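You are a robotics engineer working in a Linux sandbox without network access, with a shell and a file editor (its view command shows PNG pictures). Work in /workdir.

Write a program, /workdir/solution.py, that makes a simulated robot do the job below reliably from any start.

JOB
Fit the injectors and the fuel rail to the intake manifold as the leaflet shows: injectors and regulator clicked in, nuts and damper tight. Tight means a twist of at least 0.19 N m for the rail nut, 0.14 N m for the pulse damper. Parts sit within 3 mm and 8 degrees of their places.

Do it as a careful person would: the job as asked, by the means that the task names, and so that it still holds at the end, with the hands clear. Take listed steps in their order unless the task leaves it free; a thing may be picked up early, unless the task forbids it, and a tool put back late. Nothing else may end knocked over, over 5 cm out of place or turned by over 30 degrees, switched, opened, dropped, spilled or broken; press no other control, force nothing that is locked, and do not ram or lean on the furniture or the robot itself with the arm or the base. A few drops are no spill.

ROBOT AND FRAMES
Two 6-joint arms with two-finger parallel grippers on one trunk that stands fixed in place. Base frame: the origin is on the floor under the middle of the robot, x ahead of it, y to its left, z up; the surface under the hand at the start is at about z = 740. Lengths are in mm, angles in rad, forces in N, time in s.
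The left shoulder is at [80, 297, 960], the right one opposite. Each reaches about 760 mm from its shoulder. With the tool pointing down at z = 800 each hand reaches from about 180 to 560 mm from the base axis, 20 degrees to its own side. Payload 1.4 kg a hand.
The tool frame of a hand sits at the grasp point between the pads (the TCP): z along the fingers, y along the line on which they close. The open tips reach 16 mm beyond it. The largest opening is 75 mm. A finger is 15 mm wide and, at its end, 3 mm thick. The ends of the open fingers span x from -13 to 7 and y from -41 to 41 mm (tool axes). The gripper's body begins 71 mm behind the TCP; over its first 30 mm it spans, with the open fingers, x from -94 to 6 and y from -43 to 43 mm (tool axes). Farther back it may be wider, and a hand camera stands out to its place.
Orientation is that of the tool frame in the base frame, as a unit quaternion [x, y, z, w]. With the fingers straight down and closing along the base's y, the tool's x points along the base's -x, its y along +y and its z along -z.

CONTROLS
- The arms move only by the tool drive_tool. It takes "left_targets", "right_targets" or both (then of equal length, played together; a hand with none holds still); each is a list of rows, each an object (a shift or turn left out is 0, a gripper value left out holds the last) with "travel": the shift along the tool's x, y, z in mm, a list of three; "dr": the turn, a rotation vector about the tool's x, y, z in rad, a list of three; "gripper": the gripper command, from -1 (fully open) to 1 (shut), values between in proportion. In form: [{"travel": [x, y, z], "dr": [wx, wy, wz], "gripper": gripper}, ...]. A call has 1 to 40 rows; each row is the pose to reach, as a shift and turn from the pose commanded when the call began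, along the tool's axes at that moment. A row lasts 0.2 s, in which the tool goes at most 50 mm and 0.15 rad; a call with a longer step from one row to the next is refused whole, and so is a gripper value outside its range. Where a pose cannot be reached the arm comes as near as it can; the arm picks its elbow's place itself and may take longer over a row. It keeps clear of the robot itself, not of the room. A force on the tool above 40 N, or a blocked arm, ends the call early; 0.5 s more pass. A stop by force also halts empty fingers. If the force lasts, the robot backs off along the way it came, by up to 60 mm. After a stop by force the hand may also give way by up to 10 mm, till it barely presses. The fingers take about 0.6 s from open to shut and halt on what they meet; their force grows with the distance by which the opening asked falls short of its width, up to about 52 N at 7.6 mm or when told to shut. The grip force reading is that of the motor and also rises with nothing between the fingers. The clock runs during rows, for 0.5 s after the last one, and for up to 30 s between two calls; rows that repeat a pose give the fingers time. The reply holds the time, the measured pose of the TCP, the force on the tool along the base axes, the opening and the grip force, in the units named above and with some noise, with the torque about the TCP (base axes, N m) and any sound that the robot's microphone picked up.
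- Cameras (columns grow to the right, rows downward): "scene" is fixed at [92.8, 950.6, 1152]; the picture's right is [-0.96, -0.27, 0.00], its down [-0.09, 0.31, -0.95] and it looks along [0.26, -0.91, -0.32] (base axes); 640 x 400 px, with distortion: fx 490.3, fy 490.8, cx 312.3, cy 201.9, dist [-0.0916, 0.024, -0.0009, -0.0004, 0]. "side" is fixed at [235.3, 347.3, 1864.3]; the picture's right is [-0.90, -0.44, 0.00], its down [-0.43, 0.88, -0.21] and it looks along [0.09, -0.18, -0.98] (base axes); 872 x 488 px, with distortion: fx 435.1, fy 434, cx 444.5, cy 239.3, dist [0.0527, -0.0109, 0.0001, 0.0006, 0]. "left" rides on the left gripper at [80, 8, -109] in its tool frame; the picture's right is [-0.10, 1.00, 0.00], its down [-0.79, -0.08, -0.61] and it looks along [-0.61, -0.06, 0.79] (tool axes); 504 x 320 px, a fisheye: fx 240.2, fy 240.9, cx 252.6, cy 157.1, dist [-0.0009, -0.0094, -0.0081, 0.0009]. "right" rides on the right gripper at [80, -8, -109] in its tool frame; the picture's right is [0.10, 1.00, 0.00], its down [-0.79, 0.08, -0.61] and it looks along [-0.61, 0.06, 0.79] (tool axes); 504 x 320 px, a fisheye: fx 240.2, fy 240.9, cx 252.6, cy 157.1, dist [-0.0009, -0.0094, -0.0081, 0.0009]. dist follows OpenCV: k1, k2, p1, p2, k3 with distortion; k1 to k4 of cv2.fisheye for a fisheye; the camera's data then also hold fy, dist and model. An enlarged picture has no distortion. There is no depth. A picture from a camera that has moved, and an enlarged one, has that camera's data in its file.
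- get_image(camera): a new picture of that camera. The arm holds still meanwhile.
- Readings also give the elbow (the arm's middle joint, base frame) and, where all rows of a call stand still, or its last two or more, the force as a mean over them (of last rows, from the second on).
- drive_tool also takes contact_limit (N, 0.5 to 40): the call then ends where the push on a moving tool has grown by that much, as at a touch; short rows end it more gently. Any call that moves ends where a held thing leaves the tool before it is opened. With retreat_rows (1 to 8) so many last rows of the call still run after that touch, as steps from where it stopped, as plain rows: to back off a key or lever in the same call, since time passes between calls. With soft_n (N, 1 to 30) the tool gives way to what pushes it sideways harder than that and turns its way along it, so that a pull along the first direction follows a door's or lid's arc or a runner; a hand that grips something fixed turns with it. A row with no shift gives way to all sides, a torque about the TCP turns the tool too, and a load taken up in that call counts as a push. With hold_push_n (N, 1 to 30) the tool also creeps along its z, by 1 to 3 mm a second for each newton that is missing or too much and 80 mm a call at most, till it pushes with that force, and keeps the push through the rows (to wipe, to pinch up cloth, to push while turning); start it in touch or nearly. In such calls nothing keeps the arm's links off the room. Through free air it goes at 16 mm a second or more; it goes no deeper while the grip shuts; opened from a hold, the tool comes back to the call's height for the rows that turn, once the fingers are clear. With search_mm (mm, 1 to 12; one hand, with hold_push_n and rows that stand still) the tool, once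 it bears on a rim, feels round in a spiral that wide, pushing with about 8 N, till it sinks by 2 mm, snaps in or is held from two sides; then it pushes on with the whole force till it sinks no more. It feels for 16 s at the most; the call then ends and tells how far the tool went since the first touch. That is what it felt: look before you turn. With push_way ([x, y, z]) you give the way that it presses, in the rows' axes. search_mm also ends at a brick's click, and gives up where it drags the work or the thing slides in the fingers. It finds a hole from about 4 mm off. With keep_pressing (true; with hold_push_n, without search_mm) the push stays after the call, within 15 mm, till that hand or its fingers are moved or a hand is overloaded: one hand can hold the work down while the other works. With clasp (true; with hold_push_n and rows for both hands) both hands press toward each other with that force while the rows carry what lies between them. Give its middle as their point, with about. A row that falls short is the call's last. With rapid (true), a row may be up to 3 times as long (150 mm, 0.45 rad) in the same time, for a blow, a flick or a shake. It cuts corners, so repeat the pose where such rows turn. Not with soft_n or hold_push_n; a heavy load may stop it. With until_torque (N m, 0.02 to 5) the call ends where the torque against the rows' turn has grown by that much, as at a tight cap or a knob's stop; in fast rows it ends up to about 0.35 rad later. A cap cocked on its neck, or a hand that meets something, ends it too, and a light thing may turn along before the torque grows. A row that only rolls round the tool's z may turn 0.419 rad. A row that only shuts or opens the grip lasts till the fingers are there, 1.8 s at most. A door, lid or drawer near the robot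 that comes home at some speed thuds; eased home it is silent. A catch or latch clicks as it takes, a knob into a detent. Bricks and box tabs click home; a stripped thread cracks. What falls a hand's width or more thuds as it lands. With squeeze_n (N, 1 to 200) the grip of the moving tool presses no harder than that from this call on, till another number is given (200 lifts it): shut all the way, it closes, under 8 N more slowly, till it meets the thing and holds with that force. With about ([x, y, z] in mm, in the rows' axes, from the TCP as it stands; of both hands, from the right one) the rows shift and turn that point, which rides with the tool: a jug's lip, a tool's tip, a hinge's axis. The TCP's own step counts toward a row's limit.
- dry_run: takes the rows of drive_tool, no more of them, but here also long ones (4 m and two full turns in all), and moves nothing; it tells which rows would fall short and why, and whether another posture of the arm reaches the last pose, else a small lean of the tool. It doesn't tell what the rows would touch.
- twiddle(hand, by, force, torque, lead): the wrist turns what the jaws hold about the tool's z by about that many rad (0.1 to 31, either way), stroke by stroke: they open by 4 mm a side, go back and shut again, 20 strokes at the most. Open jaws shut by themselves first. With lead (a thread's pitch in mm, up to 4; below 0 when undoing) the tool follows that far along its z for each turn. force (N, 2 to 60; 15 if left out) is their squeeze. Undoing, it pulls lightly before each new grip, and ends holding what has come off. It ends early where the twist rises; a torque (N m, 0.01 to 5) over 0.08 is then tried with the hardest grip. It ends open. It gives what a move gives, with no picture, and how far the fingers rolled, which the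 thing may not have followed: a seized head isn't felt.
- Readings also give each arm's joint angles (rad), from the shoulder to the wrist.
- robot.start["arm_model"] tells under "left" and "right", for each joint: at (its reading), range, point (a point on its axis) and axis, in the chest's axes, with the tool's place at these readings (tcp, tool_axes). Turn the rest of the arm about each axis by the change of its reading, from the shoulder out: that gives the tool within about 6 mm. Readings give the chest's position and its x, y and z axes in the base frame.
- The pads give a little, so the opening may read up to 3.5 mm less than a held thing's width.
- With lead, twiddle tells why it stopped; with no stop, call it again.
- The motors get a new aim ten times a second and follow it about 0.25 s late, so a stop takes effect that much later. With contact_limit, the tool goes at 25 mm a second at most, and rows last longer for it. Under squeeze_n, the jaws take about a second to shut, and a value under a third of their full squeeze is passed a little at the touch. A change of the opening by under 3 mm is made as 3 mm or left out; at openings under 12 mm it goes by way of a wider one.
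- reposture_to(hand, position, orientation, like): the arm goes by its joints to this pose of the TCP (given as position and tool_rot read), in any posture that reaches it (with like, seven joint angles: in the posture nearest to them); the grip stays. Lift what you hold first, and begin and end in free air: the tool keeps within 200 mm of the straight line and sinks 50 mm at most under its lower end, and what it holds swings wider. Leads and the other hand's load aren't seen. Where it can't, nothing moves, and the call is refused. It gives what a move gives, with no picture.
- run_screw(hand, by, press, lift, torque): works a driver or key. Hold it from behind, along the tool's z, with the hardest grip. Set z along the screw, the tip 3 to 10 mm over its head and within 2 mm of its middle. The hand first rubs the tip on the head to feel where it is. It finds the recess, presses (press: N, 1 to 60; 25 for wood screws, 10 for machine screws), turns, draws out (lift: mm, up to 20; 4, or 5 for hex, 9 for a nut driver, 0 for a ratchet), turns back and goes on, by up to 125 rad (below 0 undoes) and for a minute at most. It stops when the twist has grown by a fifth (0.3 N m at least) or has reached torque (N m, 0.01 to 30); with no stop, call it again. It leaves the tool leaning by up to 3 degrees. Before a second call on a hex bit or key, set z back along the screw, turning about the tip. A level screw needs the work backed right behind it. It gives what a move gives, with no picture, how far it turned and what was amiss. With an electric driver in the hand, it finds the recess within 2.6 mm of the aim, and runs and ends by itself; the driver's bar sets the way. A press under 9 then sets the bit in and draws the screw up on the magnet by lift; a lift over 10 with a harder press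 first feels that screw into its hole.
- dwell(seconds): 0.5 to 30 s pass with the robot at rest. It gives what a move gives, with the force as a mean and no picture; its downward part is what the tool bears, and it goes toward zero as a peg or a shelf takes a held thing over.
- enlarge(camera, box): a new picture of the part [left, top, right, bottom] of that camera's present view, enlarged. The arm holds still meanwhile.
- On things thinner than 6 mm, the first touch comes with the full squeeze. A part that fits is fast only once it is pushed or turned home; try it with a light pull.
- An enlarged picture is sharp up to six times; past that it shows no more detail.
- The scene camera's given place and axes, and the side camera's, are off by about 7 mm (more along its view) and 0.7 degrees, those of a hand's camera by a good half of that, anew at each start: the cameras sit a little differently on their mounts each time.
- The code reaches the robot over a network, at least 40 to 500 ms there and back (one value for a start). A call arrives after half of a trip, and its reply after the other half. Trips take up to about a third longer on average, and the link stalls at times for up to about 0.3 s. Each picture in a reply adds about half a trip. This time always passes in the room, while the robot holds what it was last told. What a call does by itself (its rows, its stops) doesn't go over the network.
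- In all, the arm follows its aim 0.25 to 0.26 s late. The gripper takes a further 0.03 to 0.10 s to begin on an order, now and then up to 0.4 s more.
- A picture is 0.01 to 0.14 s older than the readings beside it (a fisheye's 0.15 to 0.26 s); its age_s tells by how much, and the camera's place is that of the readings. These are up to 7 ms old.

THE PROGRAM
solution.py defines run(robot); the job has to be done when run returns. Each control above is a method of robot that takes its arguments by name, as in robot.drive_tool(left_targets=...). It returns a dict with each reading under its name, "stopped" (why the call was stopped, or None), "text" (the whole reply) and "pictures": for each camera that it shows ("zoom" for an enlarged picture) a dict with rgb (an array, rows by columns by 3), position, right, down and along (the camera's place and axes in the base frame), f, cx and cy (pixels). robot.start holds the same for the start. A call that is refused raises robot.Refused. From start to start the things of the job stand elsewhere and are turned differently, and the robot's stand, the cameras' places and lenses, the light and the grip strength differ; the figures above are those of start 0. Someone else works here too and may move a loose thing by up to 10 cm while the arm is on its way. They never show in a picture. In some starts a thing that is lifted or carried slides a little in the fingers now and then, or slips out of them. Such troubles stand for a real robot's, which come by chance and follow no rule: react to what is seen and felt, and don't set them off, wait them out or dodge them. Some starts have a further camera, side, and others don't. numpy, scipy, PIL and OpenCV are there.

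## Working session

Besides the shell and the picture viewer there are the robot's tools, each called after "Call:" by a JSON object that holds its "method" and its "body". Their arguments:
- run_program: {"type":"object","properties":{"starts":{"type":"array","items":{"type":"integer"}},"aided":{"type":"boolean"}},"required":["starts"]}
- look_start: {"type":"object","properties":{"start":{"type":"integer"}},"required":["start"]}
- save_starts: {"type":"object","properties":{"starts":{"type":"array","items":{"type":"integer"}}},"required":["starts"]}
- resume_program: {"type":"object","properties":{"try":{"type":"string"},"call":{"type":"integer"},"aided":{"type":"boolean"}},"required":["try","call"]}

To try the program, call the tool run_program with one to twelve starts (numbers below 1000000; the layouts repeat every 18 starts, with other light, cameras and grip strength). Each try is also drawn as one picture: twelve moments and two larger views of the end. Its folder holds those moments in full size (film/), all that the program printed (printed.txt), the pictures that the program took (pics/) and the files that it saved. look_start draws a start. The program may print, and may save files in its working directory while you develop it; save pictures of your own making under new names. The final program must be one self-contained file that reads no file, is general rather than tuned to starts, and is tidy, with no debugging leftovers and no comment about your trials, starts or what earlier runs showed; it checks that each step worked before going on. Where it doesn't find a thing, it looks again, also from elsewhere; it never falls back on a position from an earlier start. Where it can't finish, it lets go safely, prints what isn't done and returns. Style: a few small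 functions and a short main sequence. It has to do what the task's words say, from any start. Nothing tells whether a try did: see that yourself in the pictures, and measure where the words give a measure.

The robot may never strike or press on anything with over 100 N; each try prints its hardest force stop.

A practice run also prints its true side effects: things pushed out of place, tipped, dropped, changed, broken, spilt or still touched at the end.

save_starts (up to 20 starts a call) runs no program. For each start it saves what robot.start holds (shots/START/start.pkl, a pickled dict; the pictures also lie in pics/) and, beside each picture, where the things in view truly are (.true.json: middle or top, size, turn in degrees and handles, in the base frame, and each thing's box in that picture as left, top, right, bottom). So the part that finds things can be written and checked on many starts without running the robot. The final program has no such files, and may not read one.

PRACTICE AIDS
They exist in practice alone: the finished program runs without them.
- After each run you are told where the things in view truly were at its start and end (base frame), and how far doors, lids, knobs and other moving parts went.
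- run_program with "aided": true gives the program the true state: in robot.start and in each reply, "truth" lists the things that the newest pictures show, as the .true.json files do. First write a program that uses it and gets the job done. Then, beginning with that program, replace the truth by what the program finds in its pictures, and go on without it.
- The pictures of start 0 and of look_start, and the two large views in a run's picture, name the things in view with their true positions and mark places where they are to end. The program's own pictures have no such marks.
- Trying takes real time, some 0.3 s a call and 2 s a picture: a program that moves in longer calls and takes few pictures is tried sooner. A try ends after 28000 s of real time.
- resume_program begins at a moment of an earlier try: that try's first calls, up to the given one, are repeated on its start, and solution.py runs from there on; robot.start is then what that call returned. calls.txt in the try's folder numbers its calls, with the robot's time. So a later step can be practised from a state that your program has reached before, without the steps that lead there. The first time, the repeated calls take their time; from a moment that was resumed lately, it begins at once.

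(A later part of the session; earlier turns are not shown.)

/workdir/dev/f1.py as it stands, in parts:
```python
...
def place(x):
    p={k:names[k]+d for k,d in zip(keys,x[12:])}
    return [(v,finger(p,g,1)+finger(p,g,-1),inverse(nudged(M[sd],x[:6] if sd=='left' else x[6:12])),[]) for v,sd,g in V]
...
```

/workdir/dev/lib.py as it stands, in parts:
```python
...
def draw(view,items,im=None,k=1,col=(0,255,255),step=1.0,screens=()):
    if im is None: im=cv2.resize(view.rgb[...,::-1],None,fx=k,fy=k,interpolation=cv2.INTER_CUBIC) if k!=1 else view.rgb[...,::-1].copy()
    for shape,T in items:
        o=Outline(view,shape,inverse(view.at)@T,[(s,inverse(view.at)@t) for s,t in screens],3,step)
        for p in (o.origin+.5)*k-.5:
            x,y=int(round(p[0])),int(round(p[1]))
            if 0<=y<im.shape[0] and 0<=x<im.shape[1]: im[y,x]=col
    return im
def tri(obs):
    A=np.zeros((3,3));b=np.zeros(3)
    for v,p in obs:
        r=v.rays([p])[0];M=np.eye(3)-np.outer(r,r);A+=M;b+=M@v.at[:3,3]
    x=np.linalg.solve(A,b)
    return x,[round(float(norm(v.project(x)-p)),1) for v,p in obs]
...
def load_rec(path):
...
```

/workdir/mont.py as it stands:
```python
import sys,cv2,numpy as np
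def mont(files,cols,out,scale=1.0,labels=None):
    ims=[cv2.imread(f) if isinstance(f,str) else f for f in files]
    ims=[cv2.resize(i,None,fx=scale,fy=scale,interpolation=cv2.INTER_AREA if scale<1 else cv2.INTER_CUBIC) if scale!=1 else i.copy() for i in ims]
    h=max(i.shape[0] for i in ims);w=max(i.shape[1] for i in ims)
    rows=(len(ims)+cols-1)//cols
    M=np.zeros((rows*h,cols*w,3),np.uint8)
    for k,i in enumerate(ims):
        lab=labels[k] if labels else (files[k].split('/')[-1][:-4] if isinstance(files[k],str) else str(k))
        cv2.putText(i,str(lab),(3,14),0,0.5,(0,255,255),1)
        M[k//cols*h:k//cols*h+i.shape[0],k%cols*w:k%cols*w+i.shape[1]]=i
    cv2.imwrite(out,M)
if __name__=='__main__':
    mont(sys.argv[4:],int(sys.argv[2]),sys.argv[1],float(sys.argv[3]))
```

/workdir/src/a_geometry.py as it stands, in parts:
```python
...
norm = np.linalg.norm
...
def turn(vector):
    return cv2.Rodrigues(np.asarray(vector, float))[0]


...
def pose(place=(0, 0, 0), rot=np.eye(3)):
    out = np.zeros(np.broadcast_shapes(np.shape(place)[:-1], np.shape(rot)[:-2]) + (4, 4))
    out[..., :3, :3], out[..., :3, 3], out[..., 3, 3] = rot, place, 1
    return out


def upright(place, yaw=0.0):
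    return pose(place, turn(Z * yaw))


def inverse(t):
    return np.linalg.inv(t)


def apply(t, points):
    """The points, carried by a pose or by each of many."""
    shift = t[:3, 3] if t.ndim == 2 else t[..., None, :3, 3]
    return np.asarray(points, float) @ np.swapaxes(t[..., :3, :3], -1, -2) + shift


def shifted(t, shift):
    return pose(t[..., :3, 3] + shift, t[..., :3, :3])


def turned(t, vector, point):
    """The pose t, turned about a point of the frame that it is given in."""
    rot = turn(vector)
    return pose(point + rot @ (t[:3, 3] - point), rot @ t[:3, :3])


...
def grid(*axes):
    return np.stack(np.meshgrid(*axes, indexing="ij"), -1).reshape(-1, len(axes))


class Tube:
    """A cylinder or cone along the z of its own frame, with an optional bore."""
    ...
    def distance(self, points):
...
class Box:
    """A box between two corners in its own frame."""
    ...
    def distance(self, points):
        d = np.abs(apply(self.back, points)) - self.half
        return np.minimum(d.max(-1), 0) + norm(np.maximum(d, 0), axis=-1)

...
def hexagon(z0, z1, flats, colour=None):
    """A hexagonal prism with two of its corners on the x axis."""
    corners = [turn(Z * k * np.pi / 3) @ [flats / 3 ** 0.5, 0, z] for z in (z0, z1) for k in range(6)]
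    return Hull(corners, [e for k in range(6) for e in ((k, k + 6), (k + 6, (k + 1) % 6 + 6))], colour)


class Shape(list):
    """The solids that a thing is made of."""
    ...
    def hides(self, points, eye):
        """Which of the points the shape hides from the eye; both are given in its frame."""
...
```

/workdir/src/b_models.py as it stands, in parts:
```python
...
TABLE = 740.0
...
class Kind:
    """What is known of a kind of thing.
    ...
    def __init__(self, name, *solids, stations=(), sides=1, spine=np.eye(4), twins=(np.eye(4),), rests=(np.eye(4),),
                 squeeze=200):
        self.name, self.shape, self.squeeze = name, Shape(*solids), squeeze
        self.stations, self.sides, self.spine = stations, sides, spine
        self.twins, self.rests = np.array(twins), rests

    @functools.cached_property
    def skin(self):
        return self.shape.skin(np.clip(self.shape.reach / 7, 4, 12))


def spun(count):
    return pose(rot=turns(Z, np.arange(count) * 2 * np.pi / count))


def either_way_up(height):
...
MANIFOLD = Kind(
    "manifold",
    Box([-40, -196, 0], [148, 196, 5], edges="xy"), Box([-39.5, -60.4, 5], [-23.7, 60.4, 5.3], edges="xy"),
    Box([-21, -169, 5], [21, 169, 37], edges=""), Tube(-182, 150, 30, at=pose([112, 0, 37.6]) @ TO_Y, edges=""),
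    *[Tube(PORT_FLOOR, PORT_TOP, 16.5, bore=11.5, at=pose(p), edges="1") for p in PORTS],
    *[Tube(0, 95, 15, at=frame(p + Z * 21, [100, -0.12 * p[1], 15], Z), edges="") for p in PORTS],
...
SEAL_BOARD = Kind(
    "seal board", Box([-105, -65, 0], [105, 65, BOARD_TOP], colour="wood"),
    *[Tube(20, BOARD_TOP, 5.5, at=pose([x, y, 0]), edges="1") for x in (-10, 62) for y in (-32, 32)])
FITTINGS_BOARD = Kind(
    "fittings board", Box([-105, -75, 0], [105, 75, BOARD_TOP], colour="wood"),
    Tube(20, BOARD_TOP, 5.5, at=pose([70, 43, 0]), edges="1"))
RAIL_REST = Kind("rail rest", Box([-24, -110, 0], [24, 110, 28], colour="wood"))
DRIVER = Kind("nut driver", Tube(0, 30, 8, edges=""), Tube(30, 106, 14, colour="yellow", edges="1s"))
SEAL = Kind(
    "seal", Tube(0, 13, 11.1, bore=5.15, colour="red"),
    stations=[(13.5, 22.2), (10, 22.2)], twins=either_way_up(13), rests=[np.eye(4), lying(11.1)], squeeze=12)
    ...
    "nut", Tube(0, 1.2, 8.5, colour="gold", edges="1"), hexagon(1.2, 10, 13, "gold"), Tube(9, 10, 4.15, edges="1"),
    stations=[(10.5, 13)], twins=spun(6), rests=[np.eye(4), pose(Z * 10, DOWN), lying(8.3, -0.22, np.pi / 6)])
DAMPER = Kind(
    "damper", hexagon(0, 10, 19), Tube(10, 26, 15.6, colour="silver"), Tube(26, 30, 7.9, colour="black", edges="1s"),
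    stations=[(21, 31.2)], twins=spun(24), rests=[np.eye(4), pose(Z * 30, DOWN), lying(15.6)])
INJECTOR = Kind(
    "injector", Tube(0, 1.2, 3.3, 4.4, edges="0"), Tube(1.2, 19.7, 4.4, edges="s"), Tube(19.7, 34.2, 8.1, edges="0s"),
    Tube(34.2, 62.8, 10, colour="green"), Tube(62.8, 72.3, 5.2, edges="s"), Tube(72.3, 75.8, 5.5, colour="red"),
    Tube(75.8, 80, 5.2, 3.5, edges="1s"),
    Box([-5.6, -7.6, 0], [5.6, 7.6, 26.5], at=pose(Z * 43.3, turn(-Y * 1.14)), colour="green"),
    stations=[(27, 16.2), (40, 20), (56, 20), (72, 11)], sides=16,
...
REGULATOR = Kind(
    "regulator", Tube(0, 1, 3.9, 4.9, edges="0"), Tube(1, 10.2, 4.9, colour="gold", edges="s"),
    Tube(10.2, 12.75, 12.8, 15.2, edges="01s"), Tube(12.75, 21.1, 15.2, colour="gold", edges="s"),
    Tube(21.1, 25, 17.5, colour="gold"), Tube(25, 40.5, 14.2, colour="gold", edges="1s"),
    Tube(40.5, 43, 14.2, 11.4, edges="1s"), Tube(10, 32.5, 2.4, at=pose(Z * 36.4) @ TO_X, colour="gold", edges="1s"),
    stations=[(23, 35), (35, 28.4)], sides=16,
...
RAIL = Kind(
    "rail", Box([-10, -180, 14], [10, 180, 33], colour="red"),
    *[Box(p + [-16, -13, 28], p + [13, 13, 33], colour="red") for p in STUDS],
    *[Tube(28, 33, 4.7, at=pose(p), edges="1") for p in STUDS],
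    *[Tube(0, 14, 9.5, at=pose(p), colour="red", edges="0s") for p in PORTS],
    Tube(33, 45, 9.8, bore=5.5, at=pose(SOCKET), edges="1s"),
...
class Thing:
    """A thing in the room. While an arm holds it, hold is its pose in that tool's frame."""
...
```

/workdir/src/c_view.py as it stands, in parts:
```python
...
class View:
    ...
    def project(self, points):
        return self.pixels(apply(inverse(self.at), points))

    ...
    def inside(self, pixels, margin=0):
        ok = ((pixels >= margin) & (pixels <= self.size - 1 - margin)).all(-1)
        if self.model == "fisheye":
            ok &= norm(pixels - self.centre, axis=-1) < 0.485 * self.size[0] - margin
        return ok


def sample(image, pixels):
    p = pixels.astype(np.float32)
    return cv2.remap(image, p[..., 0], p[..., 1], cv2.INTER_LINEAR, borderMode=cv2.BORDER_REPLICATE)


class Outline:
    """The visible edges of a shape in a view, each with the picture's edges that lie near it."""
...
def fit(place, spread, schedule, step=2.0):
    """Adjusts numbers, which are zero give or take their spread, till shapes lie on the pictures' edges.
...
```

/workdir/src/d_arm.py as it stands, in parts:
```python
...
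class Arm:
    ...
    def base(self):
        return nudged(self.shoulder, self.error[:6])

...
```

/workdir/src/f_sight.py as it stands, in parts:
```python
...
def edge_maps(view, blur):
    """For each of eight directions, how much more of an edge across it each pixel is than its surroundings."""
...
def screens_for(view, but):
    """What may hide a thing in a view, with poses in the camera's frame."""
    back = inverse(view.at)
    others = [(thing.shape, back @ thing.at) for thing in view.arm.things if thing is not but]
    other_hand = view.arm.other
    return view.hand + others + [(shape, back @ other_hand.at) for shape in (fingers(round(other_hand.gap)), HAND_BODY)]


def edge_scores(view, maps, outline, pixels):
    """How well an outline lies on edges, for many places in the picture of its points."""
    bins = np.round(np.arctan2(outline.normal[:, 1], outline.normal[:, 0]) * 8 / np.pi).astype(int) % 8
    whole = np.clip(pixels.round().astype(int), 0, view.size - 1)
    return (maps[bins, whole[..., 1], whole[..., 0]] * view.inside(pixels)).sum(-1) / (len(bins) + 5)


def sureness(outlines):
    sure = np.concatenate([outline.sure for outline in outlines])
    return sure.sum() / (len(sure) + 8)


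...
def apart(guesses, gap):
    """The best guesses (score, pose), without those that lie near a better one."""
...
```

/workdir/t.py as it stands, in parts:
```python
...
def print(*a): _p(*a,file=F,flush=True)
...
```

View /tmp/a.png

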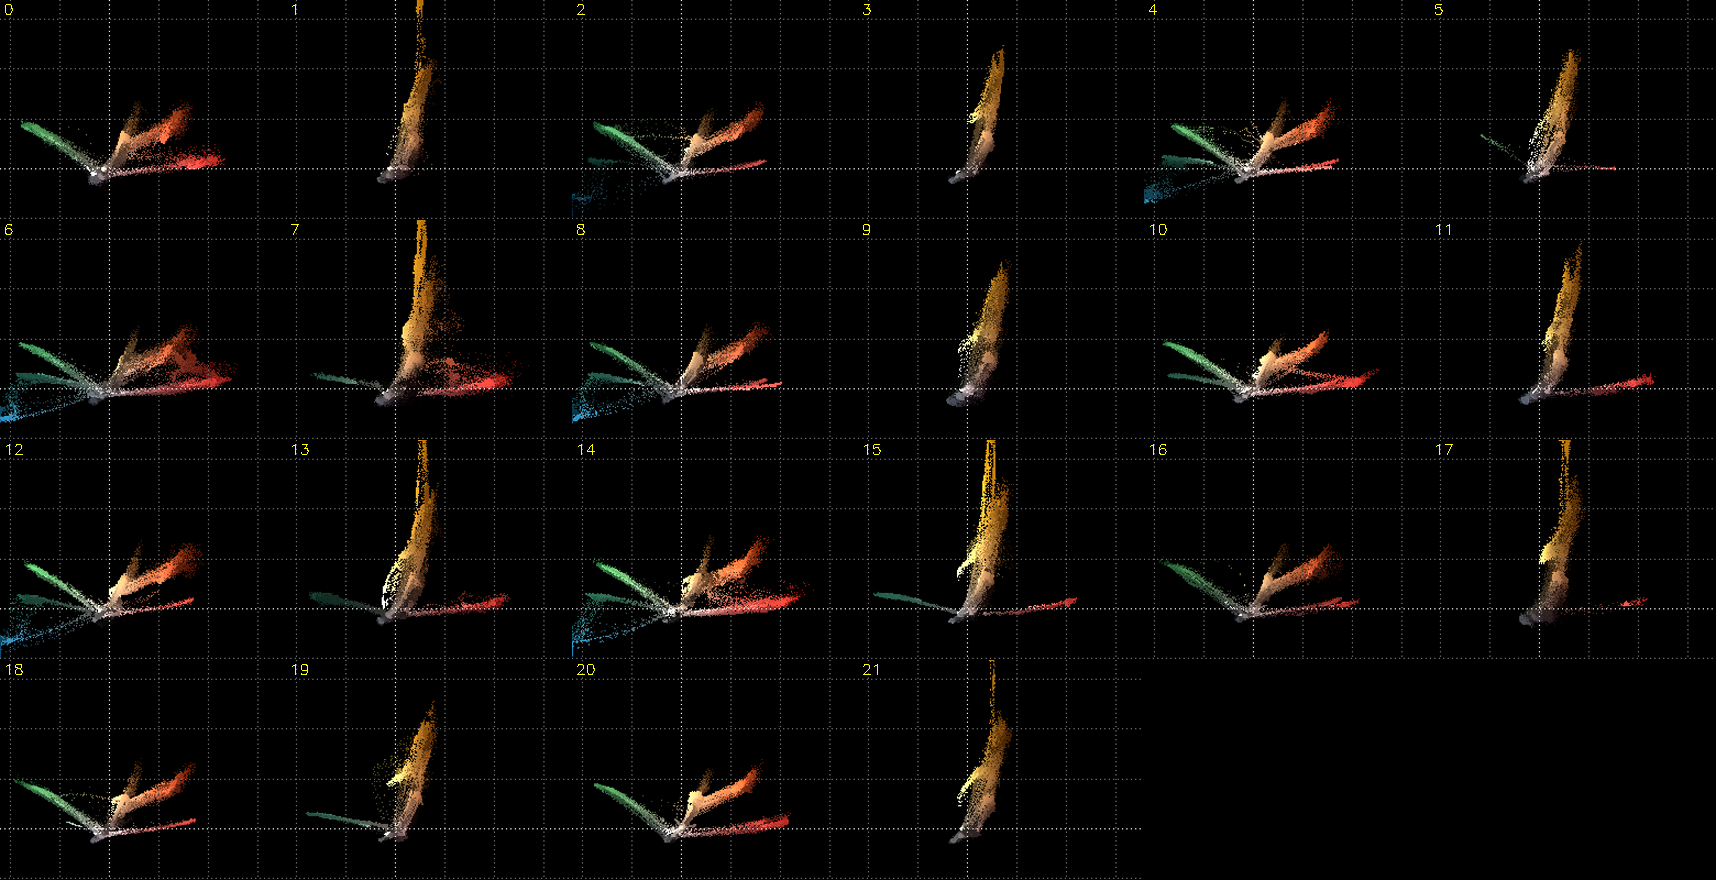

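```bash
cd /workdir/dev; python3 - <<'E'
from lib import *
def crop(v,p,h=60,k=4):
    c=v.project(np.array(p,float)).round().astype(int);im=cv2.getRectSubPix(v.rgb[...,::-1].copy(),(2*h,2*h),(float(c[0]),float(c[1])));return cv2.resize(im,(400,400),interpolation=cv2.INTER_CUBIC)
ims=[]
V,man,TR=load_rec('/workdir/runs/008_start5/rec.pkl')
for v in V:
    if v.model=='fisheye' and v.inside(v.project(np.array([265.,-10,754])),30) and v.project(np.array([265.,-10,754]))[1]<140: ims.append(crop(v,[265,-10,754],80))
ims=ims[:2]
V,man,TR=load_rec('/workdir/runs/008_start8/rec.pkl')
for v in V:
    if v.model=='fisheye' and v.inside(v.project(np.array([342.,-193,754])),30) and v.project(np.array([342.,-193,754]))[1]<140: ims.append(crop(v,[342,-193,754],80))
ims=ims[:4]
for s in (8,9,12,13):
    V,man,TR=load_rec(f'/workdir/runs/008_start{s}/rec.pkl')
    c=[t['centre'] for t in TR if t['name']=='pulse damper'][0]
    for v in V:
        if v.tag=='zoom' and v.inside(v.project(np.array(c)),60): ims.append(crop(v,c,110));break
mont(ims,4,'/tmp/a.png')
# leaflet corners
from scipy.optimize import least_squares
V,man,TR=load_rec('/workdir/runs/007_start0/rec.pkl');F=[v for v in V if v.model=='fisheye']
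def o(x,y): return F[int(y//198)*4+int(x//453.6)],np.array([x%453.6,y%198])/.9
print(tri([o(241,492),o(1483,311),o(1030,277+0)][:2]),tri([o(66,517),o(1697,691),o(665,856)]),tri([o(240,492),o(1483,311),o(589,326)]),man[:3,3])
E
```

```text
(array([619.88, 240.16, 861.94]), [35.7, 41.8]) (array([ 623.02, -220.94,  740.32]), [0.2, 1.1, 1.4]) (array([ 387.74,  304.28, 1003.31]), [268.2, 193.7, 101.7]) [411.36   2.01 740.  ]
```

View /tmp/a.png

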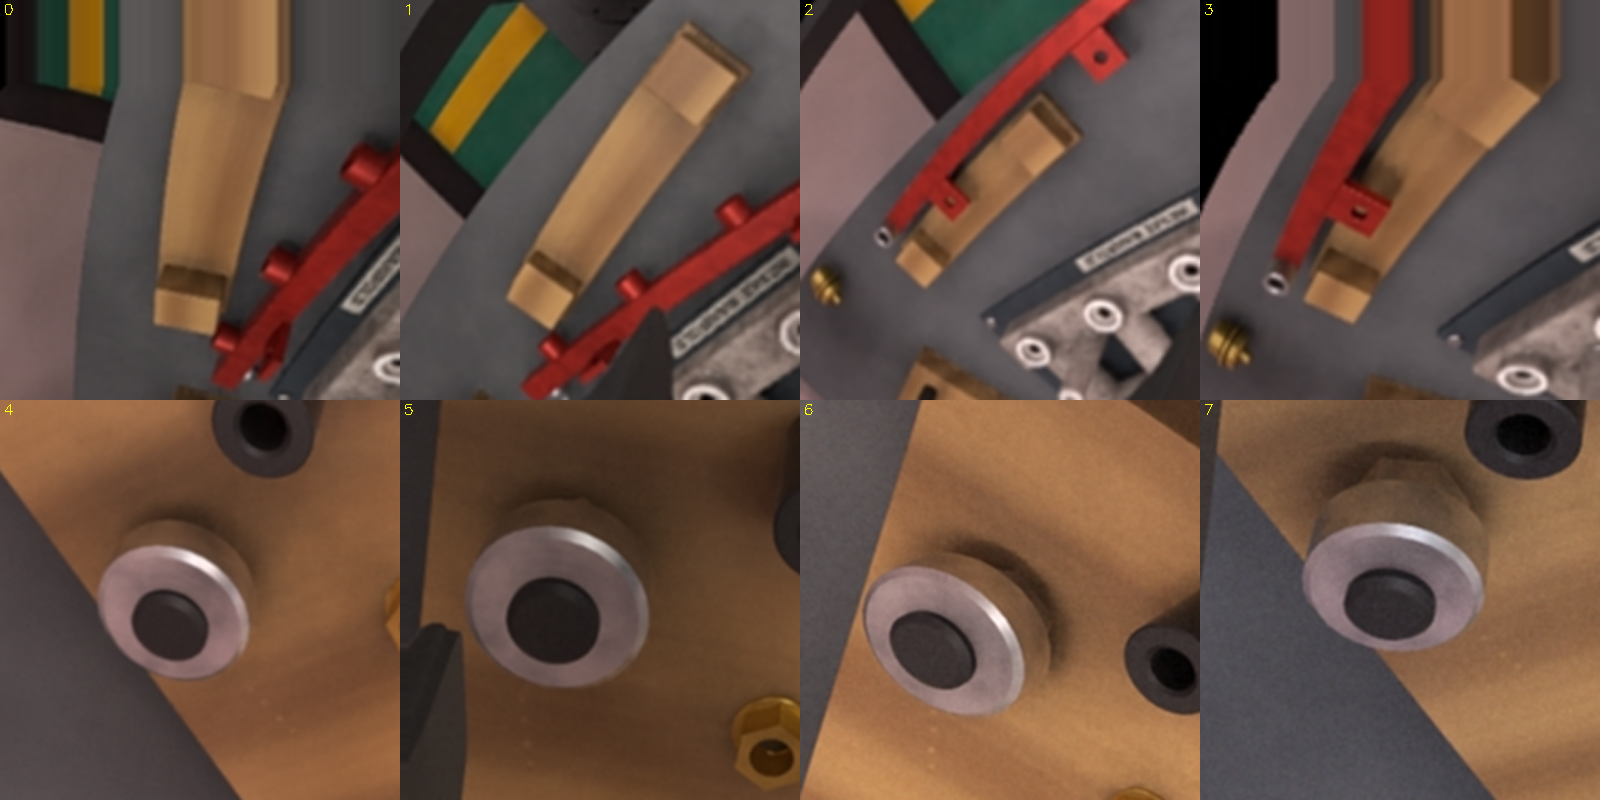

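```bash
cd /workdir; python3 - <<'E'
s=open('src/b_models.py').read()
s=s.replace('''RAIL_REST = Kind("rail rest", Box([-24, -110, 0], [24, 110, 28], colour="wood"))
''','''RAIL_REST = Kind("rail rest", Box([-24, -110, 0], [24, 110, 8], colour="wood"),
                 *[Box([-20, y - 18, 8], [20, y + 18, 28], colour="wood") for y in (-88, 88)])
LEAFLET = Kind("leaflet", Box([0, -215, 0], [2, 215, 305], at=pose(rot=turn(Y * 0.45)), colour="white", edges="yz"))
''')
s=s.replace('''Tube(0, 13, 11.1, bore=5.15, colour="red")''','''Tube(0, 13, 11.1, bore=5.15, colour="orange")''')
s=s.replace('''Tube(72.3, 75.8, 5.5, colour="red")''','''Tube(72.3, 75.8, 5.5)''')
s=s.replace('''hexagon(0, 10, 19), Tube(10, 26, 15.6, colour="silver"), Tube(26, 30, 7.9, colour="black", edges="1s"),''','''hexagon(0, 10, 19), Tube(10, 25, 15.6), Tube(25, 26.4, 15.6, 14.2, bore=8, colour="silver", edges=""),
    Tube(26, 30, 7.9, edges="1s"),''')
s=s.replace('''        self.twins, self.rests = np.array(twins), rests

''','''        self.twins, self.rests = np.array(twins), rests
        self.colour = next((solid.colour for solid in solids if solid.colour), None)

    @functools.cached_property
    def paint(self):
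        """Some points within the parts that have the kind's colour."""
        painted = Shape(*[solid for solid in self.shape if solid.colour])
        points = np.random.default_rng(0).uniform(painted.low, painted.high, (4000, 3))
        return points[painted.distance(points) < 0][:50]

''')
s=s.replace('''stations=[(10.5, 13)], twins=spun(6)''','''stations=[(10.5, 13)], twins=spun(6)''')
open('src/b_models.py','w').write(s)
E
cat > src/g_find.py <<'E'


# ---------------------------------------------------------------- finding loose things

# Each colour's ranges of hue, saturation and brightness, measured from the manifold's grey.
COLOURS = {"green": (128, 161, 0.28, 9, -9, 9), "red": (-8, 17, 0.4, 9, -9, 9), "orange": (17, 44, 0.48, 9, -9, 9),
           "wood": (43, 72, 0.2, 0.75, -9, 9), "gold": (64, 125, 0.4, 1.3, -9, 9), "yellow": (70, 95, 1.1, 9, -9, 9),
           "black": (-180, 180, 0, 0.4, -9, -0.8), "silver": (-180, 180, 0, 0.25, -0.35, 9),
           "white": (-180, 180, 0, 0.15, 0.05, 9)}
BASES = (MANIFOLD, SEAL_BOARD, FITTINGS_BOARD, RAIL_REST)


def coloured(view, colour):
    """Which pixels have the colour, apart from those of the hand itself."""
    r, g, b = np.moveaxis(view.smooth - view.arm.grey, -1, 0)
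    values = np.degrees(np.arctan2(g - b, r - g)), np.hypot(g - b, r - g), (r + g + b) / 3
    ranges = np.reshape(COLOURS[colour], (3, 2))
    mask = np.all([(v >= low) & (v <= high) for v, (low, high) in zip(values, ranges)], axis=0).astype(np.float32)
    shape, local = view.hand[0]
    for solid in shape:
        cv2.fillConvexPoly(mask, cv2.convexHull(view.pixels(apply(local, solid.corners)).astype(np.int32)), 0)
    return mask


def first_hit(things, starts, rays):
    """Where rays that run downward meet the table or what stands on it as a base."""
    heights = np.arange(TABLE + 75, TABLE - 0.5, -1.0)
    points = starts[..., None, :] + rays[..., None, :] * ((heights - starts[..., 2:]) / rays[..., 2:])[..., None]
    hit = points[..., 2] <= TABLE
    for thing in things:
        if thing.kind in BASES:
            hit |= (thing.shape.distance(apply(inverse(thing.at), points.reshape(-1, 3)), 1) <= 0).reshape(hit.shape)
    return points[np.arange(len(points)), hit.argmax(-1)]


def ground(things, points):
    return first_hit(things, np.reshape(points, (-1, 3)), -Z)[:, 2]


def spots(view, kind, count=6):
    """The likeliest places of a thing of this kind, by its colour, that no known thing explains."""
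    things, eye = view.arm.things, view.at[:3, 3]
    middle = view.rays(view.size * [0.5, 0.2 if view.model == "fisheye" else 0.5])[0]
    size = view.focal[0] * kind.paint.std(0).max() * 0.7 * max(-middle[2], 0.3) / (eye[2] - TABLE)
    share = cv2.GaussianBlur(coloured(view, kind.colour), (0, 0), size)
    tops = (share == ndimage.maximum_filter(share, int(3 * size) + 3)) & (share > 0.06)
    pixels = np.argwhere(tops)[np.argsort(-share[tops])][:60, ::-1]
    pixels = pixels[view.inside(pixels, 2)]
    rays = view.rays(pixels) if len(pixels) else np.zeros((0, 3))
    rays = rays[rays[:, 2] < -0.2]
    height = apply(kind.rests[0], kind.paint)[:, 2].mean()
    places = first_hit(things, eye, rays) + rays * height / rays[:, 2:]
    free = np.ones(len(places), bool)
    for thing in things:
        if thing.kind.colour == kind.colour or thing.kind not in BASES:
            free &= thing.shape.distance(apply(inverse(thing.at), places), 10) > 3
    return places[free][:count]


def scan(view, kind, place, rests):
    """Guesses (score, pose) of how a thing of the kind rests with its coloured part near a place."""
    reach = kind.shape.reach
    grain, scale = np.clip(reach / 24, 0.9, 6), view.focal[0] / norm(place - view.at[:3, 3])
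    edges = edge_maps(view, max(grain * scale * 0.8, 1))
    colour = cv2.GaussianBlur(coloured(view, kind.colour), (0, 0), max(grain * scale * 0.5, 0.7))
    shifts = grid(*[np.arange(-10, 11) * grain] * 2)
    level, guesses = np.median(ground(view.arm.things, place + grid([-4, 0, 4], [-4, 0, 4], [0]))), []
    for rest in rests:
        twins = max(1, sum(rest[2, :3] @ twin[:3, :3] @ rest[2, :3] > 0.999 for twin in kind.twins))
        for yaw in np.arange(0, 2 * np.pi / twins - 0.01, 2.5 * grain / reach):
            at = upright(Z * level, yaw) @ rest
            at = shifted(at, (place - apply(at, kind.paint).mean(0)) * [1, 1, 0])
            outline = Outline(view, kind.shape, inverse(view.at) @ at, [], 0, 2.2 * grain)
            points = apply(at, np.vstack([kind.paint, outline.points]))
            pixels = view.project(points)
            pixels = pixels + np.tensordot(shifts, [view.project(points + axis) - pixels for axis in (X, Y)], 1)
            scores = (edge_scores(view, edges, outline, pixels[:, len(kind.paint):])
                      + 0.15 * sample(colour, pixels[:, :len(kind.paint)]).mean(1))
            guesses.append((scores.max(), shifted(at, np.r_[shifts[scores.argmax()], 0])))
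    return apart(guesses, 8 * grain)


def refine(views, thing, spread, schedule):
    """Fits a thing's pose, which is in doubt by a spread along the base's axes. Returns its quality and pose."""
    kind, at, middle = thing.kind, thing.at, thing.middle
    screens = [screens_for(view, thing) for view in views]
    scale = max(view.focal[0] / norm(middle - view.at[:3, 3]) for view in views)

    def moved(x):
        return shifted(turned(at, x[3:], middle), x[:3])

    numbers, _, outlines = fit(
        lambda x: [(view, kind.shape, inverse(view.at) @ moved(x), hiding) for view, hiding in zip(views, screens)],
        spread, [(max(span * scale, 3), max(span * scale / 6, 0.7)) for span in schedule], np.clip(kind.shape.reach / 40, 0.7, 4))
    return sureness(outlines), moved(numbers), outlines


def tint(view, kind, at):
    """The share of a thing's coloured part that shows its colour."""
    pixels = view.project(apply(at, kind.paint))
    seen = view.inside(pixels) & ~view.hand[0][0].hides(*[apply(inverse(view.at @ view.hand[0][1]), p) for p in (apply(at, kind.paint), view.at[:3, 3])])
    return sample(coloured(view, kind.colour), pixels[None])[0][seen].sum() / (seen.sum() + 3)


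def identify(view, kind, place, rests=None):
    """The best quality and pose of a thing of the kind near a place."""
    reach, best = kind.shape.reach, (0, None, 0)
    grain = np.clip(reach / 24, 0.9, 6)
    for _, at in scan(view, kind, place, kind.rests if rests is None else rests)[:3]:
        slack = 0.25 if kind in (INJECTOR, REGULATOR) else 0.1 if kind is RAIL else 0.015
        sure, at, _ = refine([view], Thing(kind, at), [3 * grain, 3 * grain, 2 + 10 * slack, slack, slack, 0.2],
                             [3 * grain, 1.8 * grain, grain * 0.7])
        best = max(best, (sure, at, tint(view, kind, at)), key=lambda found: found[0] + 0.3 * found[2])
    return best
E
cat > dev/p1.py <<'E'
from lib import *
import time
def prep(f):
    V,man,TR=load_rec(f);things=[Thing(MANIFOLD,man)]
    for side in('left','right'):
        C=[]
        for v in V:
            if v.arm.side==side and v.tag=='cal' and v.model=='fisheye':
                P=apply(man,np.r_[grid([-10,10],np.arange(-150,150,10),[37]),grid([100,112],np.arange(-150,140,10),[66])]);p=v.project(P);p=p[v.inside(p)&(p[:,1]<130)];C.append(sample(v.smooth,p[None])[0])
        for v in V:
            if v.arm.side==side: v.arm.grey=np.median(np.vstack(C),0).astype('f4');v.arm.things=things
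    return V,things,TR
if __name__=='__main__':
  ims=[];res={}
  for f in sorted(glob.glob('/workdir/runs/00[78]*/rec.pkl')):
    V,things,TR=prep(f);Wd=[v for v in V if v.model=='fisheye' and v.tag!='first'];print(f)
    for kind,idx,ys in((SEAL_BOARD,(3,4,5),0),(FITTINGS_BOARD,(11,12,13),0),(RAIL,(3,11),0),(RAIL_REST,(3,11),0),(LEAFLET,(7,15),0)):
        t=time.time();best=(0,None,0,None);al=[]
        for i in idx:
            v=Wd[i]
            for p in spots(v,kind,2):
                if p[0]>1000 or abs(p[1])>700:continue
                r=identify(v,kind,p);al.append((round(r[0],2),round(float(r[2]),2)))
                if r[0]*r[2]>best[0]*best[2]:best=(*r,v)
        print(kind.name,round(time.time()-t,1),np.array(sorted(al)[::-1]).tolist(),best[1][:3,3] if best[1] is not None else None)
        if best[1] is not None: things.append(Thing(kind,best[1]));res[f,kind.name]=best[1]
    ims+=[draw(Wd[i],[(t.shape,t.at) for t in things[1:]],step=4)[:200] for i in(0,8)]
  pickle.dump(res,open('/tmp/p1.pkl','wb'));mont(ims,4,'/tmp/a.png',.9)
E
cd dev; time python3 p1.py
```

```text
/workdir/runs/007_start0/rec.pkl
seal board 2.7 [[0.8, 0.91], [0.8, 0.82], [0.79, 0.92], [0.52, 0.63], [0.44, 0.53]] [497.83 347.99 738.98]
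fittings board 1.2 [[0.81, 0.81], [0.53, 0.26], [0.49, 0.05]] [ 362.13 -310.57  739.79]
rail 3.2 [[0.61, 0.89]] [284.36  39.49 737.07]
rail rest 1.6 [[0.51, 0.49], [0.5, 0.5], [0.44, 0.81]] [502.35 305.11 763.72]
leaflet 1.5 [[0.55, 0.58], [0.27, 0.52]] [420.4   71.52 739.65]
/workdir/runs/008_start1/rec.pkl
seal board 2.3 [[0.8, 0.83], [0.78, 0.91], [0.7, 0.71], [0.59, 0.52]] [506.58 224.9  737.23]
fittings board 1.9 [[0.79, 0.8], [0.79, 0.73], [0.78, 0.89], [0.59, 0.11], [0.56, 0.08]] [ 577.1  -394.11  738.75]
rail 5.9 [[0.68, 0.88], [0.3, 0.52]] [ 400.88 -145.    739.43]
rail rest 1.7 [[0.5, 0.02], [0.45, 0.81], [0.39, 0.77]] [ 566.15 -332.8   760.95]
leaflet 0.8 [[0.42, 0.16]] [503.33  17.73 740.41]
/workdir/runs/008_start10/rec.pkl
seal board 2.8 [[0.82, 0.78], [0.79, 0.87], [0.63, 0.54], [0.47, 0.23], [0.4, 0.11]] [601.51 231.85 733.66]
fittings board 2.0 [[0.78, 0.9], [0.74, 0.94], [0.7, 0.88], [0.51, 0.14], [0.48, 0.17]] [ 526.4  -440.29  738.93]
rail 6.3 [[0.75, 0.93], [0.39, 0.58]] [ 420.39 -104.43  751.34]
rail rest 2.1 [[0.71, 0.41], [0.42, 0.44], [0.41, 0.79], [0.4, 0.75]] [ 476.28 -381.13  760.03]
leaflet 0.9 [[0.37, 0.43]] [762.36  70.14 739.21]
/workdir/runs/008_start12/rec.pkl
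seal board 3.2 [[0.82, 0.9], [0.8, 0.92], [0.76, 0.83], [0.7, 0.76], [0.49, 0.55], [0.4, 0.61]] [504.98 428.99 739.18]
fittings board 1.7 [[0.78, 0.89], [0.77, 0.86], [0.71, 0.82], [0.58, 0.07]] [ 508.04 -229.22  737.4 ]
rail 6.0 [[0.74, 0.84], [0.48, 0.52]] [360.2   96.   749.16]
rail rest 2.2 [[0.49, 0.26], [0.45, 0.82], [0.42, 0.63], [0.33, 0.65]] [484.46 374.31 760.38]
leaflet 1.7 [[0.38, 0.43], [0.36, 0.44]] [686.87  59.98 739.94]
/workdir/runs/008_start13/rec.pkl
seal board 2.8 [[0.82, 0.84], [0.8, 0.9], [0.76, 0.73], [0.6, 0.51], [0.48, 0.17]] [516.93 254.34 739.33]
fittings board 1.7 [[0.78, 0.88], [0.77, 0.92], [0.69, 0.92], [0.57, 0.12]] [ 517.08 -397.75  737.32]
rail 6.2 [[0.65, 0.8], [0.53, 0.78]] [370.71 -72.13 733.17]
rail rest 2.2 [[0.51, 0.24], [0.46, 0.54], [0.45, 0.77], [0.38, 0.83]] [515.18 213.62 764.11]
leaflet 0.1 [] None
/workdir/runs/008_start15/rec.pkl
seal board 3.5 [[0.8, 0.79], [0.8, 0.7], [0.7, 0.88], [0.65, 0.56], [0.43, 0.28], [0.37, 0.51]] [571.23 283.36 737.41]
fittings board 1.9 [[0.79, 0.92], [0.79, 0.79], [0.76, 0.82], [0.59, 0.18], [0.49, 0.2]] [ 470.8  -364.54  738.86]
rail 6.4 [[0.74, 0.8], [0.57, 0.81]] [343.3  -71.23 751.08]
rail rest 2.1 [[0.69, 0.29], [0.45, 0.82], [0.42, 0.84], [0.41, 0.14]] [ 444.37 -306.72  761.25]
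leaflet 2.0 [[0.45, 0.25], [0.36, 0.45]] [750.81 217.19 738.73]
/workdir/runs/008_start16/rec.pkl
seal board 2.7 [[0.82, 0.92], [0.81, 0.82], [0.79, 0.91], [0.44, 0.57], [0.42, 0.11]] [487.52 383.62 739.67]
fittings board 1.3 [[0.77, 0.82], [0.76, 0.84], [0.75, 0.86]] [ 484.58 -199.04  737.49]
rail 6.6 [[0.71, 0.83], [0.52, 0.66]] [388.91  97.1  747.55]
rail rest 1.7 [[0.74, 0.34], [0.41, 0.87], [0.41, 0.8]] [ 471.46 -250.88  759.2 ]
leaflet 0.1 [] None
/workdir/runs/008_start2/rec.pkl
seal board 2.8 [[0.82, 0.88], [0.82, 0.85], [0.78, 0.68], [0.49, 0.2], [0.48, 0.55]] [579.84 351.68 737.86]
fittings board 1.9 [[0.8, 0.92], [0.75, 0.78], [0.73, 0.86], [0.57, 0.06]] [ 574.57 -267.56  735.48]
rail 6.9 [[0.75, 0.85], [0.51, 0.65]] [442.24  82.18 750.48]
rail rest 2.2 [[0.72, 0.39], [0.46, 0.8], [0.43, 0.1], [0.42, 0.84]] [578.09 308.48 763.25]
leaflet 0.9 [[0.4, 0.39]] [795.55 147.69 739.8 ]
/workdir/runs/008_start5/rec.pkl
seal board 2.2 [[0.81, 0.84], [0.74, 0.93], [0.51, 0.62], [0.51, 0.41]] [406.62 295.39 740.57]
fittings board 1.6 [[0.71, 0.82], [0.6, 0.9], [0.58, 0.39], [0.57, 0.21]] [ 394.83 -309.33  737.34]
rail 6.6 [[0.74, 0.87], [0.58, 0.76]] [318.45   1.99 748.9 ]
rail rest 2.2 [[0.72, 0.91], [0.7, 0.92], [0.47, 0.88], [0.43, 0.53]] [265.98  -2.9  740.11]
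leaflet 1.9 [[0.65, 0.38], [0.34, 0.5]] [676.02 -80.44 739.68]
/workdir/runs/008_start8/rec.pkl
seal board 3.4 [[0.8, 0.84], [0.78, 0.83], [0.68, 0.78], [0.49, 0.35], [0.45, 0.54]] [470.43 201.28 737.78]
fittings board 2.8 [[0.78, 0.48], [0.75, 0.94], [0.75, 0.9], [0.69, 0.92], [0.49, 0.26]] [ 545.95 -438.4   736.51]
rail 4.6 [[0.76, 0.9]] [ 285.   -111.6   737.53]
rail rest 3.0 [[0.74, 0.83], [0.74, 0.0], [0.39, 0.86], [0.36, 0.77]] [ 334.52 -191.18  738.59]
leaflet 2.3 [[0.67, 0.68], [0.61, 0.5]] [ 863.57 -472.47  719.51]
/workdir/runs/008_start9/rec.pkl
seal board 3.7 [[0.8, 0.89], [0.8, 0.87], [0.78, 0.57], [0.67, 0.76], [0.49, 0.41], [0.47, 0.33]] [577.44 280.36 738.72]
fittings board 1.7 [[0.79, 0.83], [0.69, 0.92], [0.56, 0.42], [0.54, 0.37]] [ 453.81 -409.67  739.39]
rail 7.8 [[0.74, 0.85], [0.58, 0.86]] [376.2  -16.46 745.46]
rail rest 2.4 [[0.75, 0.88], [0.75, 0.85], [0.4, 0.82], [0.39, 0.85]] [332.88  26.26 737.63]
leaflet 1.1 [[0.36, 0.29]] [667.85 111.64 741.12]
real	2m38.077s
user	2m32.675s
sys	0m0.209s
```

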